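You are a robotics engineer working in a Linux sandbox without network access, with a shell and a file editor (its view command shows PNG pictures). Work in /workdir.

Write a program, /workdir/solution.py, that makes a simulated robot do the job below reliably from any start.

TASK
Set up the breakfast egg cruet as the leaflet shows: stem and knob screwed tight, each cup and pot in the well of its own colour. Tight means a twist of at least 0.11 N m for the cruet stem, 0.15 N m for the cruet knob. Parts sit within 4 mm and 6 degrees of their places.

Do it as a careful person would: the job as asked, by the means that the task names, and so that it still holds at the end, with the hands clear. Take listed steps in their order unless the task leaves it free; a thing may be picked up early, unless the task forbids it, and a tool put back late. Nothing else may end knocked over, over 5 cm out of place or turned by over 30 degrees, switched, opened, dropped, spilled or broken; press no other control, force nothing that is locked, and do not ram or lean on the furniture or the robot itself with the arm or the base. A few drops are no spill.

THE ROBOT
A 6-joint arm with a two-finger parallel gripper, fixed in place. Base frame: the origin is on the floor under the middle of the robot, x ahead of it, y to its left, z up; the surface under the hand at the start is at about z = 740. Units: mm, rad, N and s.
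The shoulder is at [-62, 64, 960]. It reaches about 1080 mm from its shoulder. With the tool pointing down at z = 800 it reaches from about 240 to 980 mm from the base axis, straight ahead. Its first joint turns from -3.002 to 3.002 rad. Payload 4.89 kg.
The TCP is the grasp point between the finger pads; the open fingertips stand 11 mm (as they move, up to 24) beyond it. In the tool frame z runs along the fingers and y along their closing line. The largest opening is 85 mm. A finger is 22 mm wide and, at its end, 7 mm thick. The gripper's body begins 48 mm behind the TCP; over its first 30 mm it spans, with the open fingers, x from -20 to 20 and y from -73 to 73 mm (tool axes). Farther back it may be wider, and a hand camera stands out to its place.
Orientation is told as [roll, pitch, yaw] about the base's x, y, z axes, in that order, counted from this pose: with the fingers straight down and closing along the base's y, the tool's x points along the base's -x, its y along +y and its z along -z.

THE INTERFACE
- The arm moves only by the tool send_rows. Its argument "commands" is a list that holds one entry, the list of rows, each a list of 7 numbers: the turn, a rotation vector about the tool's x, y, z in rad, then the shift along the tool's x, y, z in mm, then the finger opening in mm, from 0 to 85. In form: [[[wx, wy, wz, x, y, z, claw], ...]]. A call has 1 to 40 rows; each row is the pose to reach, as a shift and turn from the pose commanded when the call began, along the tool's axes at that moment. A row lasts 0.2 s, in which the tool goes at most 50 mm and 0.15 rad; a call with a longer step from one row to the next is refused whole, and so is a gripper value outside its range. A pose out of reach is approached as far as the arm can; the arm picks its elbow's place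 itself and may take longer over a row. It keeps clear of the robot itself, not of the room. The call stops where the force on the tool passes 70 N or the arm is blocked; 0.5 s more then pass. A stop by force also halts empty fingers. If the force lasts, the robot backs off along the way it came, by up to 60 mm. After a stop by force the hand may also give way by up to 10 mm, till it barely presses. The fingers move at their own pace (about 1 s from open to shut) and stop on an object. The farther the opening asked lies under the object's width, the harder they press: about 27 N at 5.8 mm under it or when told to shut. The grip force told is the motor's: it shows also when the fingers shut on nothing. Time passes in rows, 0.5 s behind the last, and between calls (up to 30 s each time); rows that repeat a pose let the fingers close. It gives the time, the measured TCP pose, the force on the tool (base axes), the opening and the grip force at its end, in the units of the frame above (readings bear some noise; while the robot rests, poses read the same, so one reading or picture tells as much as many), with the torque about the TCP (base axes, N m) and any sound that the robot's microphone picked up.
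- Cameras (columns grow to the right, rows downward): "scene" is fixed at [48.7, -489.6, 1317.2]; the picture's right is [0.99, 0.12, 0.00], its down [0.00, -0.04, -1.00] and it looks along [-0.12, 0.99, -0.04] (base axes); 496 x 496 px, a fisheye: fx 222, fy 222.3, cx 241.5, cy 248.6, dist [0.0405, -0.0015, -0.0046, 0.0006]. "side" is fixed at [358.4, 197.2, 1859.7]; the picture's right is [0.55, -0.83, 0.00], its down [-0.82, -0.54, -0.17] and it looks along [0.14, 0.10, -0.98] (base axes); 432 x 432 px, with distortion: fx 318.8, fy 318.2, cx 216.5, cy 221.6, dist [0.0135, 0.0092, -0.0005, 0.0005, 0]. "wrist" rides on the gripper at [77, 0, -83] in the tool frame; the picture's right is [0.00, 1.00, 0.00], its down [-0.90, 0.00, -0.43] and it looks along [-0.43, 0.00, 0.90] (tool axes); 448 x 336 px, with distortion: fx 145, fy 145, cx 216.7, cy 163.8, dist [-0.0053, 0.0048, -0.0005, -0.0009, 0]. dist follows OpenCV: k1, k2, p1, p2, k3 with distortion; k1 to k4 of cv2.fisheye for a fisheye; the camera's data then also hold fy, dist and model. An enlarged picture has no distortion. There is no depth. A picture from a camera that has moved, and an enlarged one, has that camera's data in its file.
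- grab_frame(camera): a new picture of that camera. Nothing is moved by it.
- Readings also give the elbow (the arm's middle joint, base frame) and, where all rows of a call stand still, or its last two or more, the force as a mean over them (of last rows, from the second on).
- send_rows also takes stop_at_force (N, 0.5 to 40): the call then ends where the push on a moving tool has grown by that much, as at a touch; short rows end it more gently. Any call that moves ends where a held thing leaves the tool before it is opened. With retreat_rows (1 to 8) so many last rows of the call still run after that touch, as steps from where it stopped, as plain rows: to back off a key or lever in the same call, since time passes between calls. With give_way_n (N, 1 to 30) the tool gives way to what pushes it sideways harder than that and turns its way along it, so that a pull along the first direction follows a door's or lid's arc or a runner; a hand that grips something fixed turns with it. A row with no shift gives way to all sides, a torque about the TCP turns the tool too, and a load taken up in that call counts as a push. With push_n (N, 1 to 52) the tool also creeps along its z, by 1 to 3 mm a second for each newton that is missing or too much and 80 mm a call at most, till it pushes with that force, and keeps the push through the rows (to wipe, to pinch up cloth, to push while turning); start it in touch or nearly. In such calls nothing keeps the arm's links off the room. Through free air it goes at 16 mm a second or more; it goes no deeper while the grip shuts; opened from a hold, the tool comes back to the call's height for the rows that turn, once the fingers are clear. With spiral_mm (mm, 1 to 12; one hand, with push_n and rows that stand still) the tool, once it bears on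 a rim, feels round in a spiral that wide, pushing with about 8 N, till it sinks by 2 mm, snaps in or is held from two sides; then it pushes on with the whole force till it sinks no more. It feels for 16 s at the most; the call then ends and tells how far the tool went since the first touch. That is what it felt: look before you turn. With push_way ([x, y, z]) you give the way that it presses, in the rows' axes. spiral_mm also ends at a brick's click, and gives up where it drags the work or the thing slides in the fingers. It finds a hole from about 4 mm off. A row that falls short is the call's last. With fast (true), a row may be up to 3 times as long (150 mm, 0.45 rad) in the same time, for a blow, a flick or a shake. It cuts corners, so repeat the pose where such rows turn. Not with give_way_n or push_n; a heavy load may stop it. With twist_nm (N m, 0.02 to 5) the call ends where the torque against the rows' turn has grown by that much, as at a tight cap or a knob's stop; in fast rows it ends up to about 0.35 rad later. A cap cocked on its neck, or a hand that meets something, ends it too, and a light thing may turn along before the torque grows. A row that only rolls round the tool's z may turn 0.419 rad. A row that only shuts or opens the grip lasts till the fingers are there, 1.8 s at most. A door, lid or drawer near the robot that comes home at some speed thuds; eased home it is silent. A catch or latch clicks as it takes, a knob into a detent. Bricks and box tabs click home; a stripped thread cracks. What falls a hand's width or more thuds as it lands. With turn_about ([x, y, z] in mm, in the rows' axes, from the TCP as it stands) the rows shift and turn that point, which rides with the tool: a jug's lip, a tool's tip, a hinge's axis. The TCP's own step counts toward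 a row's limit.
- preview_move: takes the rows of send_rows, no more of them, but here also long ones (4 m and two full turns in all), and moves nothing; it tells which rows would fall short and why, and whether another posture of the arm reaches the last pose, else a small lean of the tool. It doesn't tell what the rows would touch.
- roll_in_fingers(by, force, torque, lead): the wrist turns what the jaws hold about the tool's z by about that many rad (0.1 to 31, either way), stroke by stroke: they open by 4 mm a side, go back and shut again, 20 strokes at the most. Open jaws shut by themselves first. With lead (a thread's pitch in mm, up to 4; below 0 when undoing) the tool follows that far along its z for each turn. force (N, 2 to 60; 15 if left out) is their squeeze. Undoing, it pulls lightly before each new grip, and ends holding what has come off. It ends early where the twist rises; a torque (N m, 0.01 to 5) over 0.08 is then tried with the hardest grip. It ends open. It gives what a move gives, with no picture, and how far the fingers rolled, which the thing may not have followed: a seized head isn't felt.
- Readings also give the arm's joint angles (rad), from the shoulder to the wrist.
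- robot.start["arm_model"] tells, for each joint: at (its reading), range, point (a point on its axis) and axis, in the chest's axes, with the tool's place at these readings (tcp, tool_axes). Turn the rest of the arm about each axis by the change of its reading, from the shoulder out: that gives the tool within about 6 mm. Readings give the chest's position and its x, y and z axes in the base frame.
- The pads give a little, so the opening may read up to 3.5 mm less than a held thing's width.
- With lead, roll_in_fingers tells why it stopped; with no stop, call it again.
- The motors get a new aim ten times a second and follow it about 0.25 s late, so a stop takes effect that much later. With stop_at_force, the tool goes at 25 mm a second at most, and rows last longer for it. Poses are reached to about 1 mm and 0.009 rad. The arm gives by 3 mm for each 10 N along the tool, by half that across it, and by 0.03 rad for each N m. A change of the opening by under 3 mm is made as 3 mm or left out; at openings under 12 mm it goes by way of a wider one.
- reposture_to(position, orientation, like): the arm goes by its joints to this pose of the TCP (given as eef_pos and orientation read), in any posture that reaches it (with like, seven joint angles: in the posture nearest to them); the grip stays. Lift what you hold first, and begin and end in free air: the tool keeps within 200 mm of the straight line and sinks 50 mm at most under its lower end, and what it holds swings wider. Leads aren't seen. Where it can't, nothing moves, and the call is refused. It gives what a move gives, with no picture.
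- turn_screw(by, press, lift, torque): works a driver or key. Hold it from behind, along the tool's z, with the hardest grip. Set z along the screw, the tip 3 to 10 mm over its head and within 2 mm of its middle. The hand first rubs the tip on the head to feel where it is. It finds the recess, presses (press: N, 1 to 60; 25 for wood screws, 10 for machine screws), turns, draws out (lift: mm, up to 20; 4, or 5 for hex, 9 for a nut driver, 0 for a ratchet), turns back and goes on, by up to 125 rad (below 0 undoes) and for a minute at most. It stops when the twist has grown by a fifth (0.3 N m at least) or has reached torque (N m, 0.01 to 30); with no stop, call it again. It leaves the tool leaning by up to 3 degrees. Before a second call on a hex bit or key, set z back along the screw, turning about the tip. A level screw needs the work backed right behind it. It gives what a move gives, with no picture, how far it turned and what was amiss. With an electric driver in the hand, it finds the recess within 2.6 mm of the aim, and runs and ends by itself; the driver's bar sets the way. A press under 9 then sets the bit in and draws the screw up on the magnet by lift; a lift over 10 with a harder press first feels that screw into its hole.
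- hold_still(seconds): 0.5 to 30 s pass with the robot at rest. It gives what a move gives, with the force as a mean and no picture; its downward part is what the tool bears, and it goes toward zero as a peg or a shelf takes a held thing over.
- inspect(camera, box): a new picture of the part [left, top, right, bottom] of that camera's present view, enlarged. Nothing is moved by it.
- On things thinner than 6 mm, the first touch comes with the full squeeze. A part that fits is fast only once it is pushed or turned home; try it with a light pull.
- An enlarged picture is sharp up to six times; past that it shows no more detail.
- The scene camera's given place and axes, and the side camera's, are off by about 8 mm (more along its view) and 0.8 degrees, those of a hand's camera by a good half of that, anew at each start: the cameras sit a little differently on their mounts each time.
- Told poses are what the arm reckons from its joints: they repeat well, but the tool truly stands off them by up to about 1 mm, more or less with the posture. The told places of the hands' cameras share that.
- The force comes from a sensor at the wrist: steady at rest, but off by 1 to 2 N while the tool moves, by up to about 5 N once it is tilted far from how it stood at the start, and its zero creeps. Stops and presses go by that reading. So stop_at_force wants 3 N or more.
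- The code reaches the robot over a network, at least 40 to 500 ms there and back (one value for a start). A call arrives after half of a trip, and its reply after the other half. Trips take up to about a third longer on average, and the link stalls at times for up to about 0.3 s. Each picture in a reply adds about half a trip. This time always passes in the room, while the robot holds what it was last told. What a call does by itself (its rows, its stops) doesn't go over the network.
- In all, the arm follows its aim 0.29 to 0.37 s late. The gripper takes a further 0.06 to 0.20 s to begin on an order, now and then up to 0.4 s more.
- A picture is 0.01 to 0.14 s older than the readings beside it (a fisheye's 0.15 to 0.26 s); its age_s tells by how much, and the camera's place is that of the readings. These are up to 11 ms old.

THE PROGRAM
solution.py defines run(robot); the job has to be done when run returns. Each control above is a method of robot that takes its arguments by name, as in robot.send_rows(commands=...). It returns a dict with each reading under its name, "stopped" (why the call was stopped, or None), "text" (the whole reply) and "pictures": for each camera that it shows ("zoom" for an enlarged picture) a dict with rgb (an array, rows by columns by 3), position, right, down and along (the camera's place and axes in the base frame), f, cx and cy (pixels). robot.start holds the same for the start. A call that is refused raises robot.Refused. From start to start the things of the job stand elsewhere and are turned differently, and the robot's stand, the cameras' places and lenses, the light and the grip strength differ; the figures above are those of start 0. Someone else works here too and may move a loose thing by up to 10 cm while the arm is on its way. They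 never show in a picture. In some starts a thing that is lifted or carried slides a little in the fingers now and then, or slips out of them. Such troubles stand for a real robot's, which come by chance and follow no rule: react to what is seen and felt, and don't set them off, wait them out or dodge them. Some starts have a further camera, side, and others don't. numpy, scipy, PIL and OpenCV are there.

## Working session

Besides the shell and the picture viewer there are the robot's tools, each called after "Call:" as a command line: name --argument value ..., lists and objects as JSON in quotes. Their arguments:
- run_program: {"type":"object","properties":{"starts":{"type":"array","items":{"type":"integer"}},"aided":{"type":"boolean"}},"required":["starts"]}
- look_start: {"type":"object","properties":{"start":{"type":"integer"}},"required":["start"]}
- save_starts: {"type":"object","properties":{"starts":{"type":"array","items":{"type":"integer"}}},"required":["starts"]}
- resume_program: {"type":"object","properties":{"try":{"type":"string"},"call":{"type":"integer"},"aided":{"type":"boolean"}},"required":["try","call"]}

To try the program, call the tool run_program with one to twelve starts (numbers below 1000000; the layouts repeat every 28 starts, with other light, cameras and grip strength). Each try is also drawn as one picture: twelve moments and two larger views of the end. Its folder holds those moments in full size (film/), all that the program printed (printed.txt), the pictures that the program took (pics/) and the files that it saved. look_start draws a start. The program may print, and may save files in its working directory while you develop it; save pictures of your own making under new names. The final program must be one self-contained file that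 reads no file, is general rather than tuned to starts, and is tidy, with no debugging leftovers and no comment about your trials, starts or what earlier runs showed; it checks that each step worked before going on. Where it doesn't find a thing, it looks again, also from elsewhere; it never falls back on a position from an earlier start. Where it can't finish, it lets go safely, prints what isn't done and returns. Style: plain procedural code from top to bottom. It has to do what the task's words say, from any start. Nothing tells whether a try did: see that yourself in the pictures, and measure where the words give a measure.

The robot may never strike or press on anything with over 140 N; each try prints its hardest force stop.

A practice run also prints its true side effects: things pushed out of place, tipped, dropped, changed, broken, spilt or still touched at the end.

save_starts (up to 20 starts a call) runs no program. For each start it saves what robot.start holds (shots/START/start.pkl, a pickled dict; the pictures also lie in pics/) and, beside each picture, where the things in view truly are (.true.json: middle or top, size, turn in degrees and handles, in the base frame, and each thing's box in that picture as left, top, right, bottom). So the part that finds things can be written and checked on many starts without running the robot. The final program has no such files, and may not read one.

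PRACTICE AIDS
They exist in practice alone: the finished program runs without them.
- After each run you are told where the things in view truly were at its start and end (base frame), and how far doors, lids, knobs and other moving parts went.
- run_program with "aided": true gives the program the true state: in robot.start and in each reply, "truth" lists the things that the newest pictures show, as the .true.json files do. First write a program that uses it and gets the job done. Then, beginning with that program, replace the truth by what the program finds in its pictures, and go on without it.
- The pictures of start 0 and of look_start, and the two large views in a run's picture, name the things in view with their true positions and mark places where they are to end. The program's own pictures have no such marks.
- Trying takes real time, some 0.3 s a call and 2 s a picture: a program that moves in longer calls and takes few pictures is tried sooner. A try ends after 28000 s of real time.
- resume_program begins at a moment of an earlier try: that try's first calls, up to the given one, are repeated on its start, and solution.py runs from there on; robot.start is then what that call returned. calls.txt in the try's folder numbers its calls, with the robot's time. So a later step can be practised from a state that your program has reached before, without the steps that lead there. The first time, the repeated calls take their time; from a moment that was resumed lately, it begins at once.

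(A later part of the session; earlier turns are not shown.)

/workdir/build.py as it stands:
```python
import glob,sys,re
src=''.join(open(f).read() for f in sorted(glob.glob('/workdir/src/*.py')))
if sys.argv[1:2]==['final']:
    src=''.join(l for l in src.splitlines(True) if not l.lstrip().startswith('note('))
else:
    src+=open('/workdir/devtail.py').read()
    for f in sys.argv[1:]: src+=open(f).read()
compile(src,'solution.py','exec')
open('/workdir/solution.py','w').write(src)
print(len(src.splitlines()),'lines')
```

View /workdir/runs/014_start0/film.png

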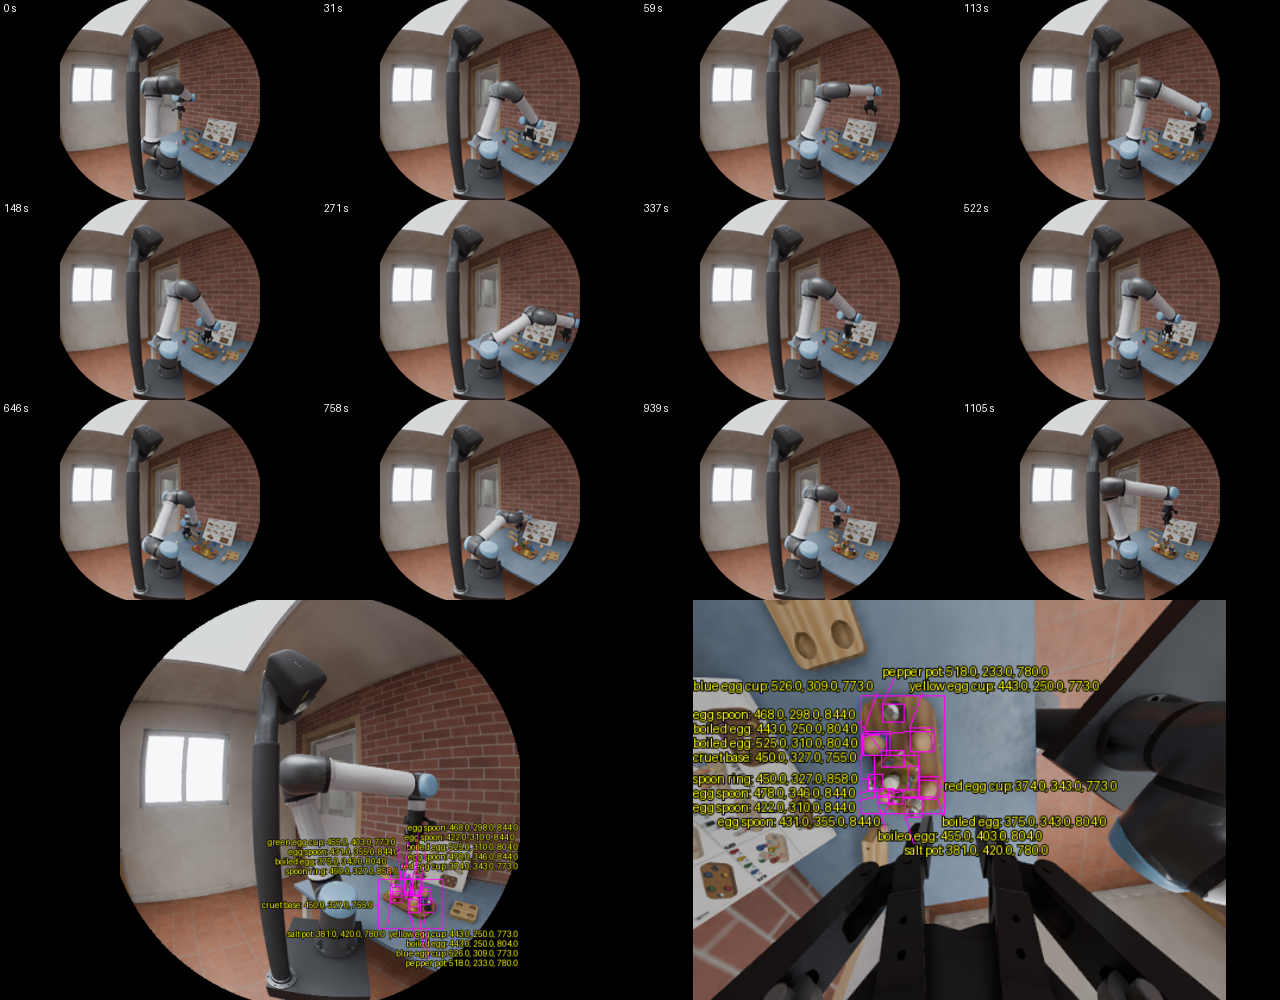

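```bash
cd /workdir; python3 - <<'E'
import ast
last=None
for l in open('runs/014_start0/truths.txt'):
    n,rest=l.split(' ',1); T=ast.literal_eval(rest)
    r=[t for t in T if 'ring' in t[0] or 'base' in t[0]]
    if r!=last and int(n)<200: print(n,r)
    last=r
E
sed -n '145,153p' runs/014_start0/full.txt | cut -c1-900; ls pics | head -30
```

```text
1 [('cruet base', [450.0, 327.0, 755.0], 0, -53.0), ('spoon ring', [890.0, 212.0, 750.0], 0, 164.0)]
62 [('cruet base', [450.0, 327.0, 755.0], 0, -54.0), ('spoon ring', [890.0, 212.0, 750.0], 0, 164.0)]
67 [('cruet base', [450.0, 326.0, 755.0], 0, -53.0), ('spoon ring', [890.0, 212.0, 750.0], 0, 164.0)]
69 [('cruet base', [450.0, 327.0, 755.0], 0, -54.0), ('spoon ring', [890.0, 212.0, 750.0], 0, 164.0)]
89 [('cruet base', [450.0, 327.0, 755.0], 0, -54.0), ('spoon ring', [890.0, 213.0, 750.0], 0, 164.0)]
90 [('cruet base', [450.0, 327.0, 755.0], 0, -54.0), ('spoon ring', [890.0, 213.0, 775.0], 0, 164.0)]
91 [('cruet base', [450.0, 327.0, 755.0], 0, -54.0), ('spoon ring', [505.0, 331.0, 929.0], 0, -150.0)]
92 [('cruet base', [450.0, 327.0, 755.0], 0, -54.0), ('spoon ring', [449.0, 327.0, 900.0], 0, -144.0)]
95 [('cruet base', [450.0, 327.0, 755.0], 0, -54.0), ('spoon ring', [451.0, 327.0, 893.0], 0, -143.0)]
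96 [('cruet base', [450.0, 327.0, 755.0], 0, -54.0), ('spoon ring', [450.0, 328.0, 892.0], 0, -144.0)]
97 [('cruet base', [450.0, 327.0, 755.0], 0, -54.0), ('spoon ring', [450.0, 327.0, 885.0], 0, -143.0)]
98 [('cruet base', [450.0, 327.0, 755.0], 0, -54.0), ('spoon ring', [450.0, 328.0, 862.0], 0, -144.0)]
99 [('cruet base', [450.0, 327.0, 755.0], 0, -54.0), ('spoon ring', [450.0, 328.0, 858.0], 0, -144.0)]
124 [('cruet base', [449.0, 327.0, 755.0], 0, -54.0), ('spoon ring', [450.0, 328.0, 858.0], 0, -144.0)]
126 [('cruet base', [449.0, 328.0, 755.0], 0, -54.0), ('spoon ring', [450.0, 328.0, 858.0], 0, -144.0)]
135 [('cruet base', [449.0, 327.0, 755.0], 0, -54.0), ('spoon ring', [450.0, 328.0, 858.0], 0, -144.0)]
140 [('cruet base', [450.0, 327.0, 755.0], 0, -54.0), ('spoon ring', [450.0, 327.0, 858.0], 0, -144.0)]
150 [('cruet base', [450.0, 327.0, 755.0], 0, -54.0), ('spoon ring', [450.0, 327.0, 858.0], 0, -147.0)]
145 roll_in_fingers {'by': 31, 'force': 15, 'torque': 0.06, 'lead': 1.0} -> time_s: 542.8 | eef_pos: [450.3, 327.0, 908.4] | orientation: [-0.007, -0.009, 0.504] | wrist_force: [0.8, -0.8, 0.4] | mean force: [0.84, -0.59, 0.41] | ft_torque: [0.1, 0.14, -0.02] | finger_gap: 38.0 | gripper_force: 0.1 | joint angles: [0.435, 0.169, 0.0, 2.026, 2.206, 1.576, -0.07] | elbow: [122.1, 36.0, 1379.0] | chest position: [0.0, 0.0, 960.3] | chest axes: [[1.0, 0.0, 0.0], [0.0, 1.0, 0.0], [0.0, 0.0, 1.0]] | fingers rolled: 0.157 | strokes: 2 | stopped: the twist at the wrist rose to the torque asked for
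146 send_rows {'commands': (2, [0.0, 0.0, 0.0, 0.0, 0.0, 0.0, 0.0])} -> time_s: 544.8 | eef_pos: [450.3, 327.0, 908.5] | orientation: [-0.007, -0.009, 0.504] | wrist_force: [0.8, -0.6, 0.7] | mean force: [0.82, -0.56, 0.54] | ft_torque: [0.06, 0.13, -0.03] | finger_gap: 25.2 | gripper_force: 26.8 | joint angles: [0.435, 0.169, 0.0, 2.026, 2.206, 1.578, -0.07] | elbow: [122.1, 36.0, 1379.0] | joints allow a turn about the tool's z of: [3.142, -2.967] | chest position: [0.0, 0.0, 960.3] | chest axes: [[1.0, 0.0, 0.0], [0.0, 1.0, 0.0], [0.0, 0.0, 1.0]]
147 send_rows {'commands': (40, [0.0, 0.0, 1.2, 0.0, 0.0, 0.0, 0.0]), 'twist_nm': 0.2} -> time_s: 548.1 | eef_pos: [450.3, 326.9, 908.5] | orientation: [-0.007, -0.009, 0.333] | wrist_force: [-0.2, -0.5, 0.3] | ft_torque: [0.07, -0.04, -0.12] | finger_gap: 25.2 | gripper_force: 26.7 | joint angles: [0.435, 0.169, 0.0, 2.026, 2.204, 1.58, 0.101] | elbow: [122.0, 37.0, 1379.0] | joints allow a turn about the tool's z of: [2.967, -3.142] | chest position: [0.0, 0.0, 960.3] | chest axes: [[1.0, 0.0, 0.0], [0.0, 1.0, 0.0], [0.0, 0.0, 1.0]] | stopped in row 7: the torque grew by the amount asked; the commanded pose is now the measured one
148 send_rows {'commands': (2, [0.0, 0.0, 0.0, 0.0, 0.0, 0.0, 36.0])} -> time_s: 549.4 | eef_pos: [450.3, 326.9, 908.5] | orientation: [-0.007, -0.009, 0.338] | wrist_force: [0.1, -0.6, 0.5] | mean force: [-0.11, -0.7, 0.39] | ft_torque: [0.08, 0.02, -0.02] | finger_gap: 36.0 | gripper_force: 0.1 | joint angles: [0.435, 0.169, 0.0, 2.026, 2.204, 1.58, 0.098] | elbow: [122.0, 37.0, 1379.0] | joints allow a turn about the tool's z of: [2.967, -3.142] | chest position: [0.0, 0.0, 960.3] | chest axes: [[1.0, 0.0, 0.0], [0.0, 1.0, 0.0], [0.0, 0.0, 1.0]]
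149 send_rows {'commands': (2, [0.0, 0.0, 0.0, 0.0, 0.0, 0.0, 0.0])} -> time_s: 551.2 | eef_pos: [450.3, 326.9, 908.5] | orientation: [-0.007, -0.009, 0.337] | wrist_force: [-0.2, -0.5, 0.5] | mean force: [-0.11, -0.65, 0.54] | ft_torque: [0.06, -0.02, -0.02] | finger_gap: 25.2 | gripper_force: 26.7 | joint angles: [0.435, 0.169, 0.0, 2.026, 2.204, 1.58, 0.098] | elbow: [122.0, 37.0, 1379.0] | joints allow a turn about the tool's z of: [2.967, -3.142] | chest position: [0.0, 0.0, 960.3] | chest axes: [[1.0, 0.0, 0.0], [0.0, 1.0, 0.0], [0.0, 0.0, 1.0]]
150 send_rows {'commands': (40, [0.0, 0.0, 1.2, 0.0, 0.0, 0.0, 0.0]), 'twist_nm': 0.2} -> time_s: 552.7 | eef_pos: [450.3, 326.9, 908.5] | orientation: [-0.007, -0.009, 0.275] | wrist_force: [0.3, -0.8, 0.2] | ft_torque: [0.09, 0.06, -0.16] | finger_gap: 25.2 | gripper_force: 27.3 | joint angles: [0.435, 0.169, 0.0, 2.025, 2.204, 1.58, 0.161] | elbow: [122.0, 37.0, 1379.0] | joints allow a turn about the tool's z of: [2.793, -3.142] | chest position: [0.0, 0.0, 960.3] | chest axes: [[1.0, 0.0, 0.0], [0.0, 1.0, 0.0], [0.0, 0.0, 1.0]] | stopped in row 3: the torque grew by the amount asked; the commanded pose is now the measured one
151 send_rows {'commands': (2, [0.0, 0.0, 0.0, 0.0, 0.0, 0.0, 36.0])} -> time_s: 554.3 | eef_pos: [450.3, 326.9, 908.5] | orientation: [-0.007, -0.009, 0.285] | wrist_force: [0.5, -0.6, 0.5] | mean force: [0.46, -0.64, 0.23] | ft_torque: [0.07, 0.09, -0.01] | finger_gap: 36.0 | gripper_force: 0.0 | joint angles: [0.435, 0.169, 0.0, 2.026, 2.204, 1.58, 0.152] | elbow: [122.0, 37.0, 1379.0] | joints allow a turn about the tool's z of: [2.793, -3.142] | chest position: [0.0, 0.0, 960.3] | chest axes: [[1.0, 0.0, 0.0], [0.0, 1.0, 0.0], [0.0, 0.0, 1.0]]
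152 send_rows {'commands': (5, [-0.01, -0.0, 0.0, -0.34, -0.52, -75.0, 36.0])} -> time_s: 556.1 | eef_pos: [450.1, 327.1, 983.7] | orientation: [0.002, -0.01, 0.285] | wrist_force: [0.5, -0.4, -0.7] | mean force: [0.09, -0.49, 0.02] | ft_torque: [0.04, 0.08, -0.01] | finger_gap: 36.0 | gripper_force: 0.1 | joint angles: [0.431, 0.072, 0.0, 1.918, 2.0, 1.571, 0.147] | elbow: [84.9, 19.0, 1384.1] | joints allow a turn about the tool's z of: [2.793, -3.142] | chest position: [0.0, 0.0, 960.3] | chest axes: [[1.0, 0.0, 0.0], [0.0, 1.0, 0.0], [0.0, 0.0, 1.0]]
153 inspect {'camera': 'wrist', 'box': [178, 127, 254, 184]} -> 5.83 times; it has an f, cx and cy of its own
```

```bash
cd /workdir; cat > dev_twist.py <<'E'


def run(robot):
    def tr(r):
        T = r.get("truth") or []
        if isinstance(T, dict): T = T.get("things", [])
        return [(t["name"][-4:], t["centre"], t.get("yaw")) for t in T if "ring" in t["name"] or "base" in t["name"]]
    f = open("log.txt", "w")
    r = robot.send_rows(commands=[[[0.0] * 7] * 2])
    print("closed", r["ft_torque"], r["orientation"], r["finger_gap"], tr(r), file=f, flush=True)
    for k in range(32):
        r = robot.send_rows(commands=[[[0, 0, 0.03, 0, 0, 0, 0]] * 3])
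        z = [r["ft_torque"][2]] + [robot.hold_still(seconds=0.5)["ft_torque"][2] for _ in range(3)]
        print(k, "yaw", r["orientation"][2], "tz", z, "gap", r["finger_gap"], r["stopped"], tr(r), [l for l in r["text"].split("\n") if "heard" in l], file=f, flush=True)
E
python3 build.py dev_twist.py; python3 - <<'E'
import ast
for run in ('014_start0','014_start22'):
    last={}
    print(run)
    first=None
    for l in open(f'/workdir/runs/{run}/truths.txt'):
        n,rest=l.split(' ',1); T=ast.literal_eval(rest)
        if first is None: first=T; print(T)
    print(T)
E
```

```text
1351 lines
014_start0
[('cruet base', [450.0, 327.0, 755.0], 0, -53.0), ('spoon ring', [890.0, 212.0, 750.0], 0, 164.0), ('red egg cup', [243.0, 508.0, 763.0], 0, 47.0), ('boiled egg', [734.0, -16.0, 768.0], 0, 37.0), ('egg spoon', [373.0, 724.0, 812.0], 0, -68.0), ('yellow egg cup', [288.0, 794.0, 763.0], 0, 148.0), ('boiled egg', [671.0, 343.0, 768.0], 0, -127.0), ('egg spoon', [393.0, 674.0, 812.0], 0, -68.0), ('green egg cup', [294.0, 597.0, 763.0], 0, 51.0), ('boiled egg', [574.0, 124.0, 768.0], 0, -102.0), ('egg spoon', [413.0, 624.0, 812.0], 0, -68.0), ('blue egg cup', [614.0, 424.0, 763.0], 0, -117.0), ('boiled egg', [852.0, 46.0, 768.0], 0, 40.0), ('egg spoon', [434.0, 574.0, 812.0], 0, -68.0), ('salt pot', [156.0, 474.0, 770.0], 0, 99.0), ('pepper pot', [527.0, 780.0, 770.0], 0, -124.0)]
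[('cruet base', [450.0, 327.0, 755.0], 0, -54.0), ('spoon ring', [450.0, 327.0, 858.0], 0, -147.0), ('red egg cup', [374.0, 343.0, 773.0], 0, 2.0), ('boiled egg', [375.0, 343.0, 804.0], 0, 59.0), ('egg spoon', [478.0, 346.0, 844.0], 0, 123.0), ('yellow egg cup', [443.0, 250.0, 773.0], 0, 148.0), ('boiled egg', [525.0, 310.0, 804.0], 0, 2.0), ('egg spoon', [431.0, 355.0, 844.0], 0, -146.0), ('green egg cup', [455.0, 403.0, 773.0], 0, -84.0), ('boiled egg', [443.0, 250.0, 804.0], 2, -35.0), ('egg spoon', [422.0, 310.0, 844.0], 0, -58.0), ('blue egg cup', [526.0, 309.0, 773.0], 0, -5.0), ('boiled egg', [455.0, 403.0, 804.0], 0, -29.0), ('egg spoon', [468.0, 298.0, 844.0], 0, 31.0), ('salt pot', [381.0, 420.0, 780.0], 0, 99.0), ('pepper pot', [518.0, 233.0, 780.0], 0, -169.0)]
014_start22
[('cruet base', [640.0, 271.0, 755.0], 0, -136.0), ('spoon ring', [1020.0, 286.0, 750.0], 0, -39.0), ('red egg cup', [625.0, 474.0, 763.0], 0, -114.0), ('boiled egg', [1000.0, 33.0, 768.0], 0, -89.0), ('egg spoon', [391.0, 698.0, 812.0], 0, -42.0), ('yellow egg cup', [334.0, 564.0, 763.0], 0, -58.0), ('boiled egg', [833.0, 24.0, 768.0], 0, 120.0), ('egg spoon', [432.0, 663.0, 812.0], 0, -42.0), ('green egg cup', [770.0, 489.0, 763.0], 0, -63.0), ('boiled egg', [846.0, 398.0, 768.0], 0, -64.0), ('egg spoon', [472.0, 627.0, 812.0], 0, -42.0), ('blue egg cup', [436.0, 380.0, 763.0], 0, 8.0), ('boiled egg', [685.0, 61.0, 768.0], 0, -60.0), ('egg spoon', [513.0, 591.0, 812.0], 0, -42.0), ('salt pot', [525.0, 721.0, 770.0], 0, 129.0), ('pepper pot', [312.0, 408.0, 770.0], 0, 166.0)]
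[('cruet base', [640.0, 270.0, 755.0], 0, -136.0), ('spoon ring', [639.0, 270.0, 858.0], 0, -49.0), ('red egg cup', [647.0, 347.0, 773.0], 0, 142.0), ('boiled egg', [648.0, 347.0, 804.0], 2, -155.0), ('egg spoon', [665.0, 293.0, 844.0], 0, 131.0), ('yellow egg cup', [563.0, 267.0, 773.0], 0, -97.0), ('boiled egg', [717.0, 273.0, 804.0], 0, -67.0), ('egg spoon', [432.0, 662.0, 812.0], 0, 58.0), ('green egg cup', [716.0, 274.0, 773.0], 0, 80.0), ('boiled egg', [564.0, 267.0, 804.0], 0, -51.0), ('egg spoon', [614.0, 249.0, 844.0], 0, -50.0), ('blue egg cup', [633.0, 194.0, 773.0], 0, 38.0), ('boiled egg', [633.0, 194.0, 804.0], 0, 15.0), ('egg spoon', [661.0, 244.0, 844.0], 0, 39.0), ('salt pot', [724.0, 351.0, 780.0], 0, 129.0), ('pepper pot', [556.0, 189.0, 780.0], 0, 133.0)]
```

Call:
resume_program --try "014_start0" --call 71 --aided true

```text
start 0: the program ran to its end; ended at 411 s after 129 calls; force stops 0; side effects: ec stem is still touched; picture: runs/015_start0/film.png
truly, at the start (base frame, mm): cruet base middle [450.0, 327.0, 755.0], turned -53.0 degrees; spoon ring middle [890.0, 212.0, 750.0], turned 164.0 degrees; red egg cup middle [243.0, 508.0, 763.0], turned 47.0 degrees; boiled egg middle [734.0, -16.0, 768.0], turned 37.0 degrees; egg spoon middle [373.0, 724.0, 812.0], turned -68.0 degrees; yellow egg cup middle [288.0, 794.0, 763.0], turned 148.0 degrees; boiled egg middle [671.0, 343.0, 768.0], turned -127.0 degrees; egg spoon middle [393.0, 674.0, 812.0], turned -68.0 degrees; green egg cup middle [294.0, 597.0, 763.0], turned 51.0 degrees; boiled egg middle [574.0, 124.0, 768.0], turned -102.0 degrees; egg spoon middle [413.0, 624.0, 812.0], turned -68.0 degrees; blue egg cup middle [614.0, 424.0, 763.0], turned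 -117.0 degrees; boiled egg middle [852.0, 46.0, 768.0], turned 40.0 degrees; egg spoon middle [434.0, 574.0, 812.0], turned -68.0 degrees; salt pot middle [156.0, 474.0, 770.0], turned 99.0 degrees; pepper pot middle [527.0, 780.0, 770.0], turned -124.0 degrees
truly, at the end (base frame, mm): cruet base middle [445.0, 328.0, 755.0], turned -56.0 degrees; spoon ring middle [890.0, 212.0, 750.0], turned 164.0 degrees; red egg cup middle [243.0, 508.0, 763.0], turned 47.0 degrees; boiled egg middle [734.0, -16.0, 768.0], turned 37.0 degrees; egg spoon middle [373.0, 724.0, 812.0], turned -68.0 degrees; yellow egg cup middle [288.0, 794.0, 763.0], turned 148.0 degrees; boiled egg middle [671.0, 343.0, 768.0], turned -127.0 degrees; egg spoon middle [393.0, 674.0, 812.0], turned -68.0 degrees; green egg cup middle [294.0, 597.0, 763.0], turned 51.0 degrees; boiled egg middle [574.0, 124.0, 768.0], turned -102.0 degrees; egg spoon middle [413.0, 624.0, 812.0], turned -68.0 degrees; blue egg cup middle [614.0, 424.0, 763.0], turned -117.0 degrees; boiled egg middle [852.0, 46.0, 768.0], turned 40.0 degrees; egg spoon middle [434.0, 574.0, 812.0], turned -68.0 degrees; salt pot middle [156.0, 474.0, 770.0], turned 99.0 degrees; pepper pot middle [527.0, 780.0, 770.0], turned -124.0 degrees
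```

Call:
resume_program --try "014_start0" --call 145 --aided true

```text
start 0: the program ran to its end; ended at 700 s after 129 calls; force stops 0; side effects: ec knob is still touched; picture: runs/016_start0/film.png
truly, at the start (base frame, mm): cruet base middle [450.0, 327.0, 755.0], turned -53.0 degrees; spoon ring middle [890.0, 212.0, 750.0], turned 164.0 degrees; red egg cup middle [243.0, 508.0, 763.0], turned 47.0 degrees; boiled egg middle [734.0, -16.0, 768.0], turned 37.0 degrees; egg spoon middle [373.0, 724.0, 812.0], turned -68.0 degrees; yellow egg cup middle [288.0, 794.0, 763.0], turned 148.0 degrees; boiled egg middle [671.0, 343.0, 768.0], turned -127.0 degrees; egg spoon middle [393.0, 674.0, 812.0], turned -68.0 degrees; green egg cup middle [294.0, 597.0, 763.0], turned 51.0 degrees; boiled egg middle [574.0, 124.0, 768.0], turned -102.0 degrees; egg spoon middle [413.0, 624.0, 812.0], turned -68.0 degrees; blue egg cup middle [614.0, 424.0, 763.0], turned -117.0 degrees; boiled egg middle [852.0, 46.0, 768.0], turned 40.0 degrees; egg spoon middle [434.0, 574.0, 812.0], turned -68.0 degrees; salt pot middle [156.0, 474.0, 770.0], turned 99.0 degrees; pepper pot middle [527.0, 780.0, 770.0], turned -124.0 degrees
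truly, at the end (base frame, mm): cruet base middle [449.0, 327.0, 755.0], turned -54.0 degrees; spoon ring middle [450.0, 328.0, 858.0], turned -148.0 degrees; red egg cup middle [243.0, 508.0, 763.0], turned 47.0 degrees; boiled egg middle [734.0, -16.0, 768.0], turned 37.0 degrees; egg spoon middle [373.0, 724.0, 812.0], turned -68.0 degrees; yellow egg cup middle [288.0, 794.0, 763.0], turned 148.0 degrees; boiled egg middle [671.0, 343.0, 768.0], turned -127.0 degrees; egg spoon middle [393.0, 674.0, 812.0], turned -68.0 degrees; green egg cup middle [294.0, 597.0, 763.0], turned 51.0 degrees; boiled egg middle [574.0, 124.0, 768.0], turned -102.0 degrees; egg spoon middle [413.0, 624.0, 812.0], turned -68.0 degrees; blue egg cup middle [614.0, 424.0, 763.0], turned -117.0 degrees; boiled egg middle [852.0, 46.0, 768.0], turned 40.0 degrees; egg spoon middle [434.0, 574.0, 812.0], turned -68.0 degrees; salt pot middle [156.0, 474.0, 770.0], turned 99.0 degrees; pepper pot middle [527.0, 780.0, 770.0], turned -124.0 degrees
```

```bash
cd /workdir; cat runs/015_start0/log.txt | cut -c1-220; cat runs/016_start0/log.txt | cut -c1-220
```

```text
closed [0.03, 0.03, -0.03] [-0.011, 0.007, 0.548] 21.2 [('base', [450.0, 327.0, 755.0], -54.0), ('ring', [890.0, 212.0, 750.0], 164.0)]
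0 yaw 0.525 tz [0.12, 0.11, 0.1, 0.09] gap 21.2 None [('base', [450.0, 327.0, 755.0], -54.0), ('ring', [890.0, 212.0, 750.0], 164.0)] []
1 yaw 0.494 tz [0.14, 0.11, 0.09, 0.09] gap 21.2 None [('base', [450.0, 327.0, 755.0], -54.0), ('ring', [890.0, 212.0, 750.0], 164.0)] []
2 yaw 0.46 tz [0.14, 0.14, 0.11, 0.11] gap 21.2 None [('base', [450.0, 327.0, 755.0], -54.0), ('ring', [890.0, 212.0, 750.0], 164.0)] []
3 yaw 0.438 tz [0.16, 0.16, 0.13, 0.07] gap 21.2 None [('base', [450.0, 327.0, 755.0], -54.0), ('ring', [890.0, 212.0, 750.0], 164.0)] []
4 yaw 0.407 tz [0.17, 0.15, 0.11, 0.09] gap 21.2 None [('base', [450.0, 327.0, 755.0], -54.0), ('ring', [890.0, 212.0, 750.0], 164.0)] []
5 yaw 0.375 tz [0.17, 0.16, 0.16, 0.13] gap 21.2 None [('base', [450.0, 327.0, 755.0], -54.0), ('ring', [890.0, 212.0, 750.0], 164.0)] []
6 yaw 0.343 tz [0.14, 0.13, 0.09, 0.08] gap 21.2 None [('base', [450.0, 327.0, 755.0], -54.0), ('ring', [890.0, 212.0, 750.0], 164.0)] []
7 yaw 0.319 tz [0.36, 0.29, 0.33, 0.27] gap 21.6 None [('base', [450.0, 327.0, 755.0], -54.0), ('ring', [890.0, 212.0, 750.0], 164.0)] []
8 yaw 0.293 tz [0.43, 0.32, 0.27, 0.34] gap 21.6 None [('base', [450.0, 327.0, 755.0], -54.0), ('ring', [890.0, 212.0, 750.0], 164.0)] []
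9 yaw 0.26 tz [0.28, 0.27, 0.18, 0.19] gap 21.6 None [('base', [450.0, 327.0, 755.0], -54.0), ('ring', [890.0, 212.0, 750.0], 164.0)] []
10 yaw 0.232 tz [0.32, 0.28, 0.23, 0.25] gap 21.6 None [('base', [450.0, 327.0, 755.0], -54.0), ('ring', [890.0, 212.0, 750.0], 164.0)] []
11 yaw 0.197 tz [0.27, 0.22, 0.2, 0.26] gap 22.0 None [('base', [449.0, 327.0, 755.0], -54.0), ('ring', [890.0, 212.0, 750.0], 164.0)] []
12 yaw 0.169 tz [0.28, 0.22, 0.22, 0.23] gap 22.0 None [('base', [449.0, 327.0, 755.0], -54.0), ('ring', [890.0, 212.0, 750.0], 164.0)] []
13 yaw 0.14 tz [0.23, 0.18, 0.18, 0.15] gap 22.0 None [('base', [449.0, 327.0, 755.0], -54.0), ('ring', [890.0, 212.0, 750.0], 164.0)] []
14 yaw 0.108 tz [0.22, 0.21, 0.18, 0.18] gap 22.0 None [('base', [449.0, 327.0, 755.0], -54.0), ('ring', [890.0, 212.0, 750.0], 164.0)] []
15 yaw 0.079 tz [0.25, 0.24, 0.21, 0.17] gap 22.0 None [('base', [448.0, 327.0, 755.0], -54.0), ('ring', [890.0, 212.0, 750.0], 164.0)] []
16 yaw 0.047 tz [0.18, 0.17, 0.14, 0.1] gap 22.0 None [('base', [448.0, 327.0, 755.0], -54.0), ('ring', [890.0, 212.0, 750.0], 164.0)] []
17 yaw 0.012 tz [0.15, 0.14, 0.11, 0.13] gap 22.0 None [('base', [448.0, 327.0, 755.0], -54.0), ('ring', [890.0, 212.0, 750.0], 164.0)] []
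18 yaw -0.014 tz [0.13, 0.1, 0.09, 0.06] gap 22.0 None [('base', [447.0, 326.0, 755.0], -55.0), ('ring', [890.0, 212.0, 750.0], 164.0)] []
19 yaw -0.05 tz [0.14, 0.12, 0.11, 0.09] gap 21.6 None [('base', [447.0, 327.0, 755.0], -55.0), ('ring', [890.0, 212.0, 750.0], 164.0)] []
20 yaw -0.073 tz [0.11, 0.11, 0.09, 0.07] gap 21.6 None [('base', [447.0, 327.0, 755.0], -55.0), ('ring', [890.0, 212.0, 750.0], 164.0)] []
21 yaw -0.107 tz [0.14, 0.12, 0.08, 0.07] gap 21.6 None [('base', [447.0, 327.0, 755.0], -55.0), ('ring', [890.0, 212.0, 750.0], 164.0)] []
22 yaw -0.138 tz [0.08, 0.07, 0.06, 0.04] gap 21.2 None [('base', [447.0, 327.0, 755.0], -55.0), ('ring', [890.0, 212.0, 750.0], 164.0)] []
23 yaw -0.163 tz [0.23, 0.19, 0.17, 0.14] gap 21.2 None [('base', [447.0, 327.0, 755.0], -55.0), ('ring', [890.0, 212.0, 750.0], 164.0)] []
24 yaw -0.194 tz [0.24, 0.26, 0.2, 0.16] gap 21.2 None [('base', [446.0, 327.0, 755.0], -55.0), ('ring', [890.0, 212.0, 750.0], 164.0)] []
25 yaw -0.218 tz [0.37, 0.27, 0.24, 0.21] gap 21.2 None [('base', [446.0, 327.0, 755.0], -55.0), ('ring', [890.0, 212.0, 750.0], 164.0)] []
26 yaw -0.251 tz [0.3, 0.24, 0.31, 0.25] gap 21.6 None [('base', [446.0, 328.0, 755.0], -55.0), ('ring', [890.0, 212.0, 750.0], 164.0)] []
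27 yaw -0.277 tz [0.32, 0.27, 0.24, 0.24] gap 21.6 None [('base', [446.0, 328.0, 755.0], -56.0), ('ring', [890.0, 212.0, 750.0], 164.0)] []
28 yaw -0.312 tz [0.29, 0.24, 0.23, 0.23] gap 21.6 None [('base', [446.0, 328.0, 755.0], -56.0), ('ring', [890.0, 212.0, 750.0], 164.0)] []
29 yaw -0.342 tz [0.22, 0.13, 0.13, 0.11] gap 22.0 None [('base', [446.0, 328.0, 755.0], -56.0), ('ring', [890.0, 212.0, 750.0], 164.0)] []
30 yaw -0.373 tz [0.26, 0.28, 0.19, 0.17] gap 22.0 None [('base', [446.0, 328.0, 755.0], -56.0), ('ring', [890.0, 212.0, 750.0], 164.0)] []
31 yaw -0.401 tz [0.26, 0.23, 0.21, 0.23] gap 22.0 None [('base', [445.0, 328.0, 755.0], -56.0), ('ring', [890.0, 212.0, 750.0], 164.0)] []
closed [0.06, 0.13, -0.03] [-0.007, -0.009, 0.504] 25.2 [('base', [450.0, 327.0, 755.0], -54.0), ('ring', [450.0, 327.0, 858.0], -144.0)]
0 yaw 0.48 tz [0.06, 0.04, 0.03, 0.02] gap 25.2 None [('base', [450.0, 327.0, 755.0], -54.0), ('ring', [450.0, 327.0, 858.0], -144.0)] []
1 yaw 0.45 tz [0.07, 0.04, 0.04, 0.02] gap 25.2 None [('base', [450.0, 327.0, 755.0], -54.0), ('ring', [450.0, 327.0, 858.0], -144.0)] []
2 yaw 0.422 tz [0.09, 0.07, 0.05, 0.03] gap 25.2 None [('base', [450.0, 327.0, 755.0], -54.0), ('ring', [450.0, 327.0, 858.0], -144.0)] []
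3 yaw 0.393 tz [0.13, 0.09, 0.07, 0.06] gap 25.2 None [('base', [450.0, 327.0, 755.0], -54.0), ('ring', [450.0, 327.0, 858.0], -144.0)] []
4 yaw 0.363 tz [0.15, 0.11, 0.08, 0.07] gap 25.2 None [('base', [450.0, 327.0, 755.0], -54.0), ('ring', [450.0, 327.0, 858.0], -144.0)] []
5 yaw 0.332 tz [0.16, 0.12, 0.09, 0.08] gap 25.2 None [('base', [450.0, 327.0, 755.0], -54.0), ('ring', [450.0, 327.0, 858.0], -144.0)] []
6 yaw 0.305 tz [0.19, 0.14, 0.1, 0.08] gap 25.2 None [('base', [450.0, 327.0, 755.0], -54.0), ('ring', [450.0, 327.0, 858.0], -145.0)] []
7 yaw 0.274 tz [0.14, 0.11, 0.08, 0.07] gap 25.2 None [('base', [450.0, 327.0, 755.0], -54.0), ('ring', [450.0, 327.0, 858.0], -146.0)] []
8 yaw 0.243 tz [0.17, 0.13, 0.1, 0.08] gap 25.2 None [('base', [450.0, 327.0, 755.0], -54.0), ('ring', [450.0, 327.0, 858.0], -147.0)] []
9 yaw 0.218 tz [0.21, 0.22, 0.15, 0.12] gap 25.2 None [('base', [450.0, 327.0, 755.0], -54.0), ('ring', [450.0, 327.0, 858.0], -147.0)] []
10 yaw 0.185 tz [0.24, 0.18, 0.13, 0.11] gap 25.2 None [('base', [450.0, 327.0, 755.0], -54.0), ('ring', [450.0, 327.0, 858.0], -147.0)] []
11 yaw 0.157 tz [0.24, 0.16, 0.13, 0.1] gap 25.2 None [('base', [450.0, 327.0, 755.0], -54.0), ('ring', [450.0, 327.0, 858.0], -147.0)] []
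12 yaw 0.125 tz [0.25, 0.17, 0.13, 0.1] gap 25.2 None [('base', [450.0, 327.0, 755.0], -54.0), ('ring', [450.0, 327.0, 858.0], -147.0)] []
13 yaw 0.1 tz [0.25, 0.18, 0.12, 0.1] gap 25.2 None [('base', [450.0, 327.0, 755.0], -54.0), ('ring', [450.0, 327.0, 858.0], -147.0)] []
14 yaw 0.068 tz [0.27, 0.19, 0.13, 0.1] gap 25.2 None [('base', [450.0, 327.0, 755.0], -54.0), ('ring', [450.0, 327.0, 858.0], -147.0)] []
15 yaw 0.037 tz [0.28, 0.17, 0.12, 0.09] gap 25.2 None [('base', [450.0, 327.0, 755.0], -54.0), ('ring', [450.0, 327.0, 858.0], -148.0)] []
16 yaw 0.005 tz [0.32, 0.22, 0.15, 0.11] gap 25.2 None [('base', [450.0, 327.0, 755.0], -54.0), ('ring', [450.0, 327.0, 858.0], -148.0)] []
17 yaw -0.02 tz [0.34, 0.24, 0.17, 0.14] gap 25.2 None [('base', [450.0, 327.0, 755.0], -54.0), ('ring', [450.0, 327.0, 858.0], -148.0)] []
18 yaw -0.052 tz [0.31, 0.24, 0.16, 0.13] gap 25.2 None [('base', [450.0, 327.0, 755.0], -54.0), ('ring', [450.0, 327.0, 858.0], -148.0)] []
19 yaw -0.082 tz [0.37, 0.24, 0.18, 0.14] gap 25.2 None [('base', [450.0, 327.0, 755.0], -54.0), ('ring', [450.0, 327.0, 858.0], -148.0)] []
20 yaw -0.112 tz [0.39, 0.26, 0.2, 0.15] gap 25.2 None [('base', [450.0, 327.0, 755.0], -54.0), ('ring', [450.0, 327.0, 858.0], -148.0)] []
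21 yaw -0.143 tz [0.39, 0.21, 0.18, 0.14] gap 25.2 None [('base', [450.0, 327.0, 755.0], -54.0), ('ring', [450.0, 327.0, 858.0], -148.0)] []
22 yaw -0.171 tz [0.4, 0.3, 0.2, 0.15] gap 25.2 None [('base', [450.0, 327.0, 755.0], -54.0), ('ring', [450.0, 327.0, 858.0], -148.0)] []
23 yaw -0.201 tz [0.41, 0.27, 0.21, 0.14] gap 25.2 None [('base', [450.0, 327.0, 755.0], -54.0), ('ring', [450.0, 328.0, 858.0], -148.0)] []
24 yaw -0.23 tz [0.45, 0.3, 0.22, 0.18] gap 25.6 None [('base', [450.0, 327.0, 755.0], -54.0), ('ring', [450.0, 328.0, 858.0], -148.0)] []
25 yaw -0.259 tz [0.47, 0.33, 0.25, 0.19] gap 25.6 None [('base', [450.0, 327.0, 755.0], -54.0), ('ring', [450.0, 328.0, 858.0], -148.0)] []
26 yaw -0.288 tz [0.49, 0.33, 0.25, 0.2] gap 25.6 None [('base', [450.0, 327.0, 755.0], -54.0), ('ring', [450.0, 328.0, 858.0], -148.0)] []
27 yaw -0.319 tz [0.41, 0.28, 0.19, 0.16] gap 25.6 None [('base', [450.0, 327.0, 755.0], -54.0), ('ring', [450.0, 328.0, 858.0], -148.0)] []
28 yaw -0.349 tz [0.37, 0.25, 0.2, 0.15] gap 25.6 None [('base', [449.0, 327.0, 755.0], -54.0), ('ring', [450.0, 328.0, 858.0], -148.0)] []
29 yaw -0.379 tz [0.39, 0.25, 0.18, 0.15] gap 25.6 None [('base', [449.0, 327.0, 755.0], -54.0), ('ring', [450.0, 328.0, 858.0], -148.0)] []
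30 yaw -0.409 tz [0.4, 0.29, 0.22, 0.17] gap 25.6 None [('base', [449.0, 327.0, 755.0], -54.0), ('ring', [450.0, 328.0, 858.0], -148.0)] []
31 yaw -0.438 tz [0.39, 0.27, 0.21, 0.17] gap 26.0 None [('base', [449.0, 327.0, 755.0], -54.0), ('ring', [450.0, 328.0, 858.0], -148.0)] []
```

```bash
cd /workdir; grep "roll_in" runs/014_start0/full.txt runs/014_start22/full.txt | sed 's/| wrist_force.*chest axes[^|]*|/|/' | cut -c1-330; for r in 010 011 012 013 014 015 016; do echo $r; ls -d runs/${r}_* | wc -l; stat -c '%y %n' runs/${r}_*/solution.py runs/${r}_*/film.png | sort | sed -n '1p;$p'; tail -1 $(ls runs/${r}_*/calls.txt | head -1); done; grep -n "LOST\|!!\|STUCK\|touched" runs/014_start22/log.txt | cut -c1-250
```

```text
runs/014_start0/full.txt:70 roll_in_fingers {'by': 31, 'force': 15, 'torque': 0.06, 'lead': 1.0} -> time_s: 220.7 | eef_pos: [449.6, 327.2, 847.7] | orientation: [0.009, -0.014, -2.125] | fingers rolled: 15.359 | strokes: 6
runs/014_start0/full.txt:71 roll_in_fingers {'by': 31, 'force': 15, 'torque': 0.06, 'lead': 1.0} -> time_s: 253.8 | eef_pos: [449.6, 327.1, 847.3] | orientation: [-0.011, 0.007, 0.548] | fingers rolled: 3.526 | strokes: 4 | stopped: the twist at the wrist rose to the torque asked for
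runs/014_start0/full.txt:143 roll_in_fingers {'by': 31, 'force': 15, 'torque': 0.06, 'lead': 1.0} -> time_s: 454.3 | eef_pos: [450.2, 326.3, 908.4] | orientation: [-0.01, 0.004, -2.122] | fingers rolled: 15.359 | strokes: 6
runs/014_start0/full.txt:144 roll_in_fingers {'by': 31, 'force': 15, 'torque': 0.06, 'lead': 1.0} -> time_s: 521.5 | eef_pos: [450.1, 327.0, 908.3] | orientation: [0.005, -0.002, -2.299] | fingers rolled: 15.882 | strokes: 6
runs/014_start0/full.txt:145 roll_in_fingers {'by': 31, 'force': 15, 'torque': 0.06, 'lead': 1.0} -> time_s: 542.8 | eef_pos: [450.3, 327.0, 908.4] | orientation: [-0.007, -0.009, 0.504] | fingers rolled: 0.157 | strokes: 2 | stopped: the twist at the wrist rose to the torque asked for
runs/014_start22/full.txt:70 roll_in_fingers {'by': 31, 'force': 15, 'torque': 0.06, 'lead': 1.0} -> time_s: 223.0 | eef_pos: [641.3, 271.1, 846.8] | orientation: [0.005, 0.014, -2.325] | fingers rolled: 15.359 | strokes: 6
runs/014_start22/full.txt:71 roll_in_fingers {'by': 31, 'force': 15, 'torque': 0.06, 'lead': 1.0} -> time_s: 256.9 | eef_pos: [641.1, 270.8, 846.5] | orientation: [0.003, -0.01, 0.305] | fingers rolled: 3.334 | strokes: 4 | stopped: the twist at the wrist rose to the torque asked for
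runs/014_start22/full.txt:147 roll_in_fingers {'by': 31, 'force': 15, 'torque': 0.06, 'lead': 1.0} -> time_s: 462.4 | eef_pos: [640.8, 269.6, 908.6] | orientation: [-0.002, 0.0, -2.492] | fingers rolled: 15.533 | strokes: 6
runs/014_start22/full.txt:148 roll_in_fingers {'by': 31, 'force': 15, 'torque': 0.06, 'lead': 1.0} -> time_s: 531.1 | eef_pos: [640.4, 269.8, 907.1] | orientation: [0.016, 0.009, -2.489] | fingers rolled: 15.708 | strokes: 6
runs/014_start22/full.txt:149 roll_in_fingers {'by': 31, 'force': 15, 'torque': 0.06, 'lead': 1.0} -> time_s: 555.4 | eef_pos: [640.5, 270.1, 907.6] | orientation: [-0.021, -0.004, 0.853] | fingers rolled: 0.663 | strokes: 2 | stopped: the twist at the wrist rose to the torque asked for
010
12
1970-01-01 00:00:00.000000000 +0000 runs/010_start0/film.png
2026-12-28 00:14:14.097884525 +0000 runs/010_start3/solution.py
50 60.1 s inspect
011
12
1970-01-01 00:00:00.000000000 +0000 runs/011_start12/film.png
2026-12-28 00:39:59.716838159 +0000 runs/011_start22/solution.py
38 39.7 s inspect
012
4
1970-01-01 00:00:00.000000000 +0000 runs/012_start24/film.png
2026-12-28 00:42:52.148104952 +0000 runs/012_start25/solution.py
38 44.3 s inspect
013
1
1970-01-01 00:00:00.000000000 +0000 runs/013_start0/film.png
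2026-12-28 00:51:06.522206965 +0000 runs/013_start0/solution.py
39 6.2 s preview_move
014
2
1970-01-01 00:00:00.000000000 +0000 runs/014_start0/film.png
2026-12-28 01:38:44.813387099 +0000 runs/014_start0/solution.py
440 1105.2 s send_rows
015
1
1970-01-01 00:00:00.000000000 +0000 runs/015_start0/film.png
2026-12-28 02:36:04.946692049 +0000 runs/015_start0/solution.py
200 410.8 s hold_still
016
1
1970-01-01 00:00:00.000000000 +0000 runs/016_start0/film.png
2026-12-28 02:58:18.593561577 +0000 runs/016_start0/solution.py
274 700.0 s hold_still
189:c384 t1010 LOST spoon 5.20 [432.7  661.1  954.9    0.85  -0.  ] None 
191:c385 t1012 !! send_rows heard: thud 
193:c386 t1012 STUCK a spoon was not found 
```

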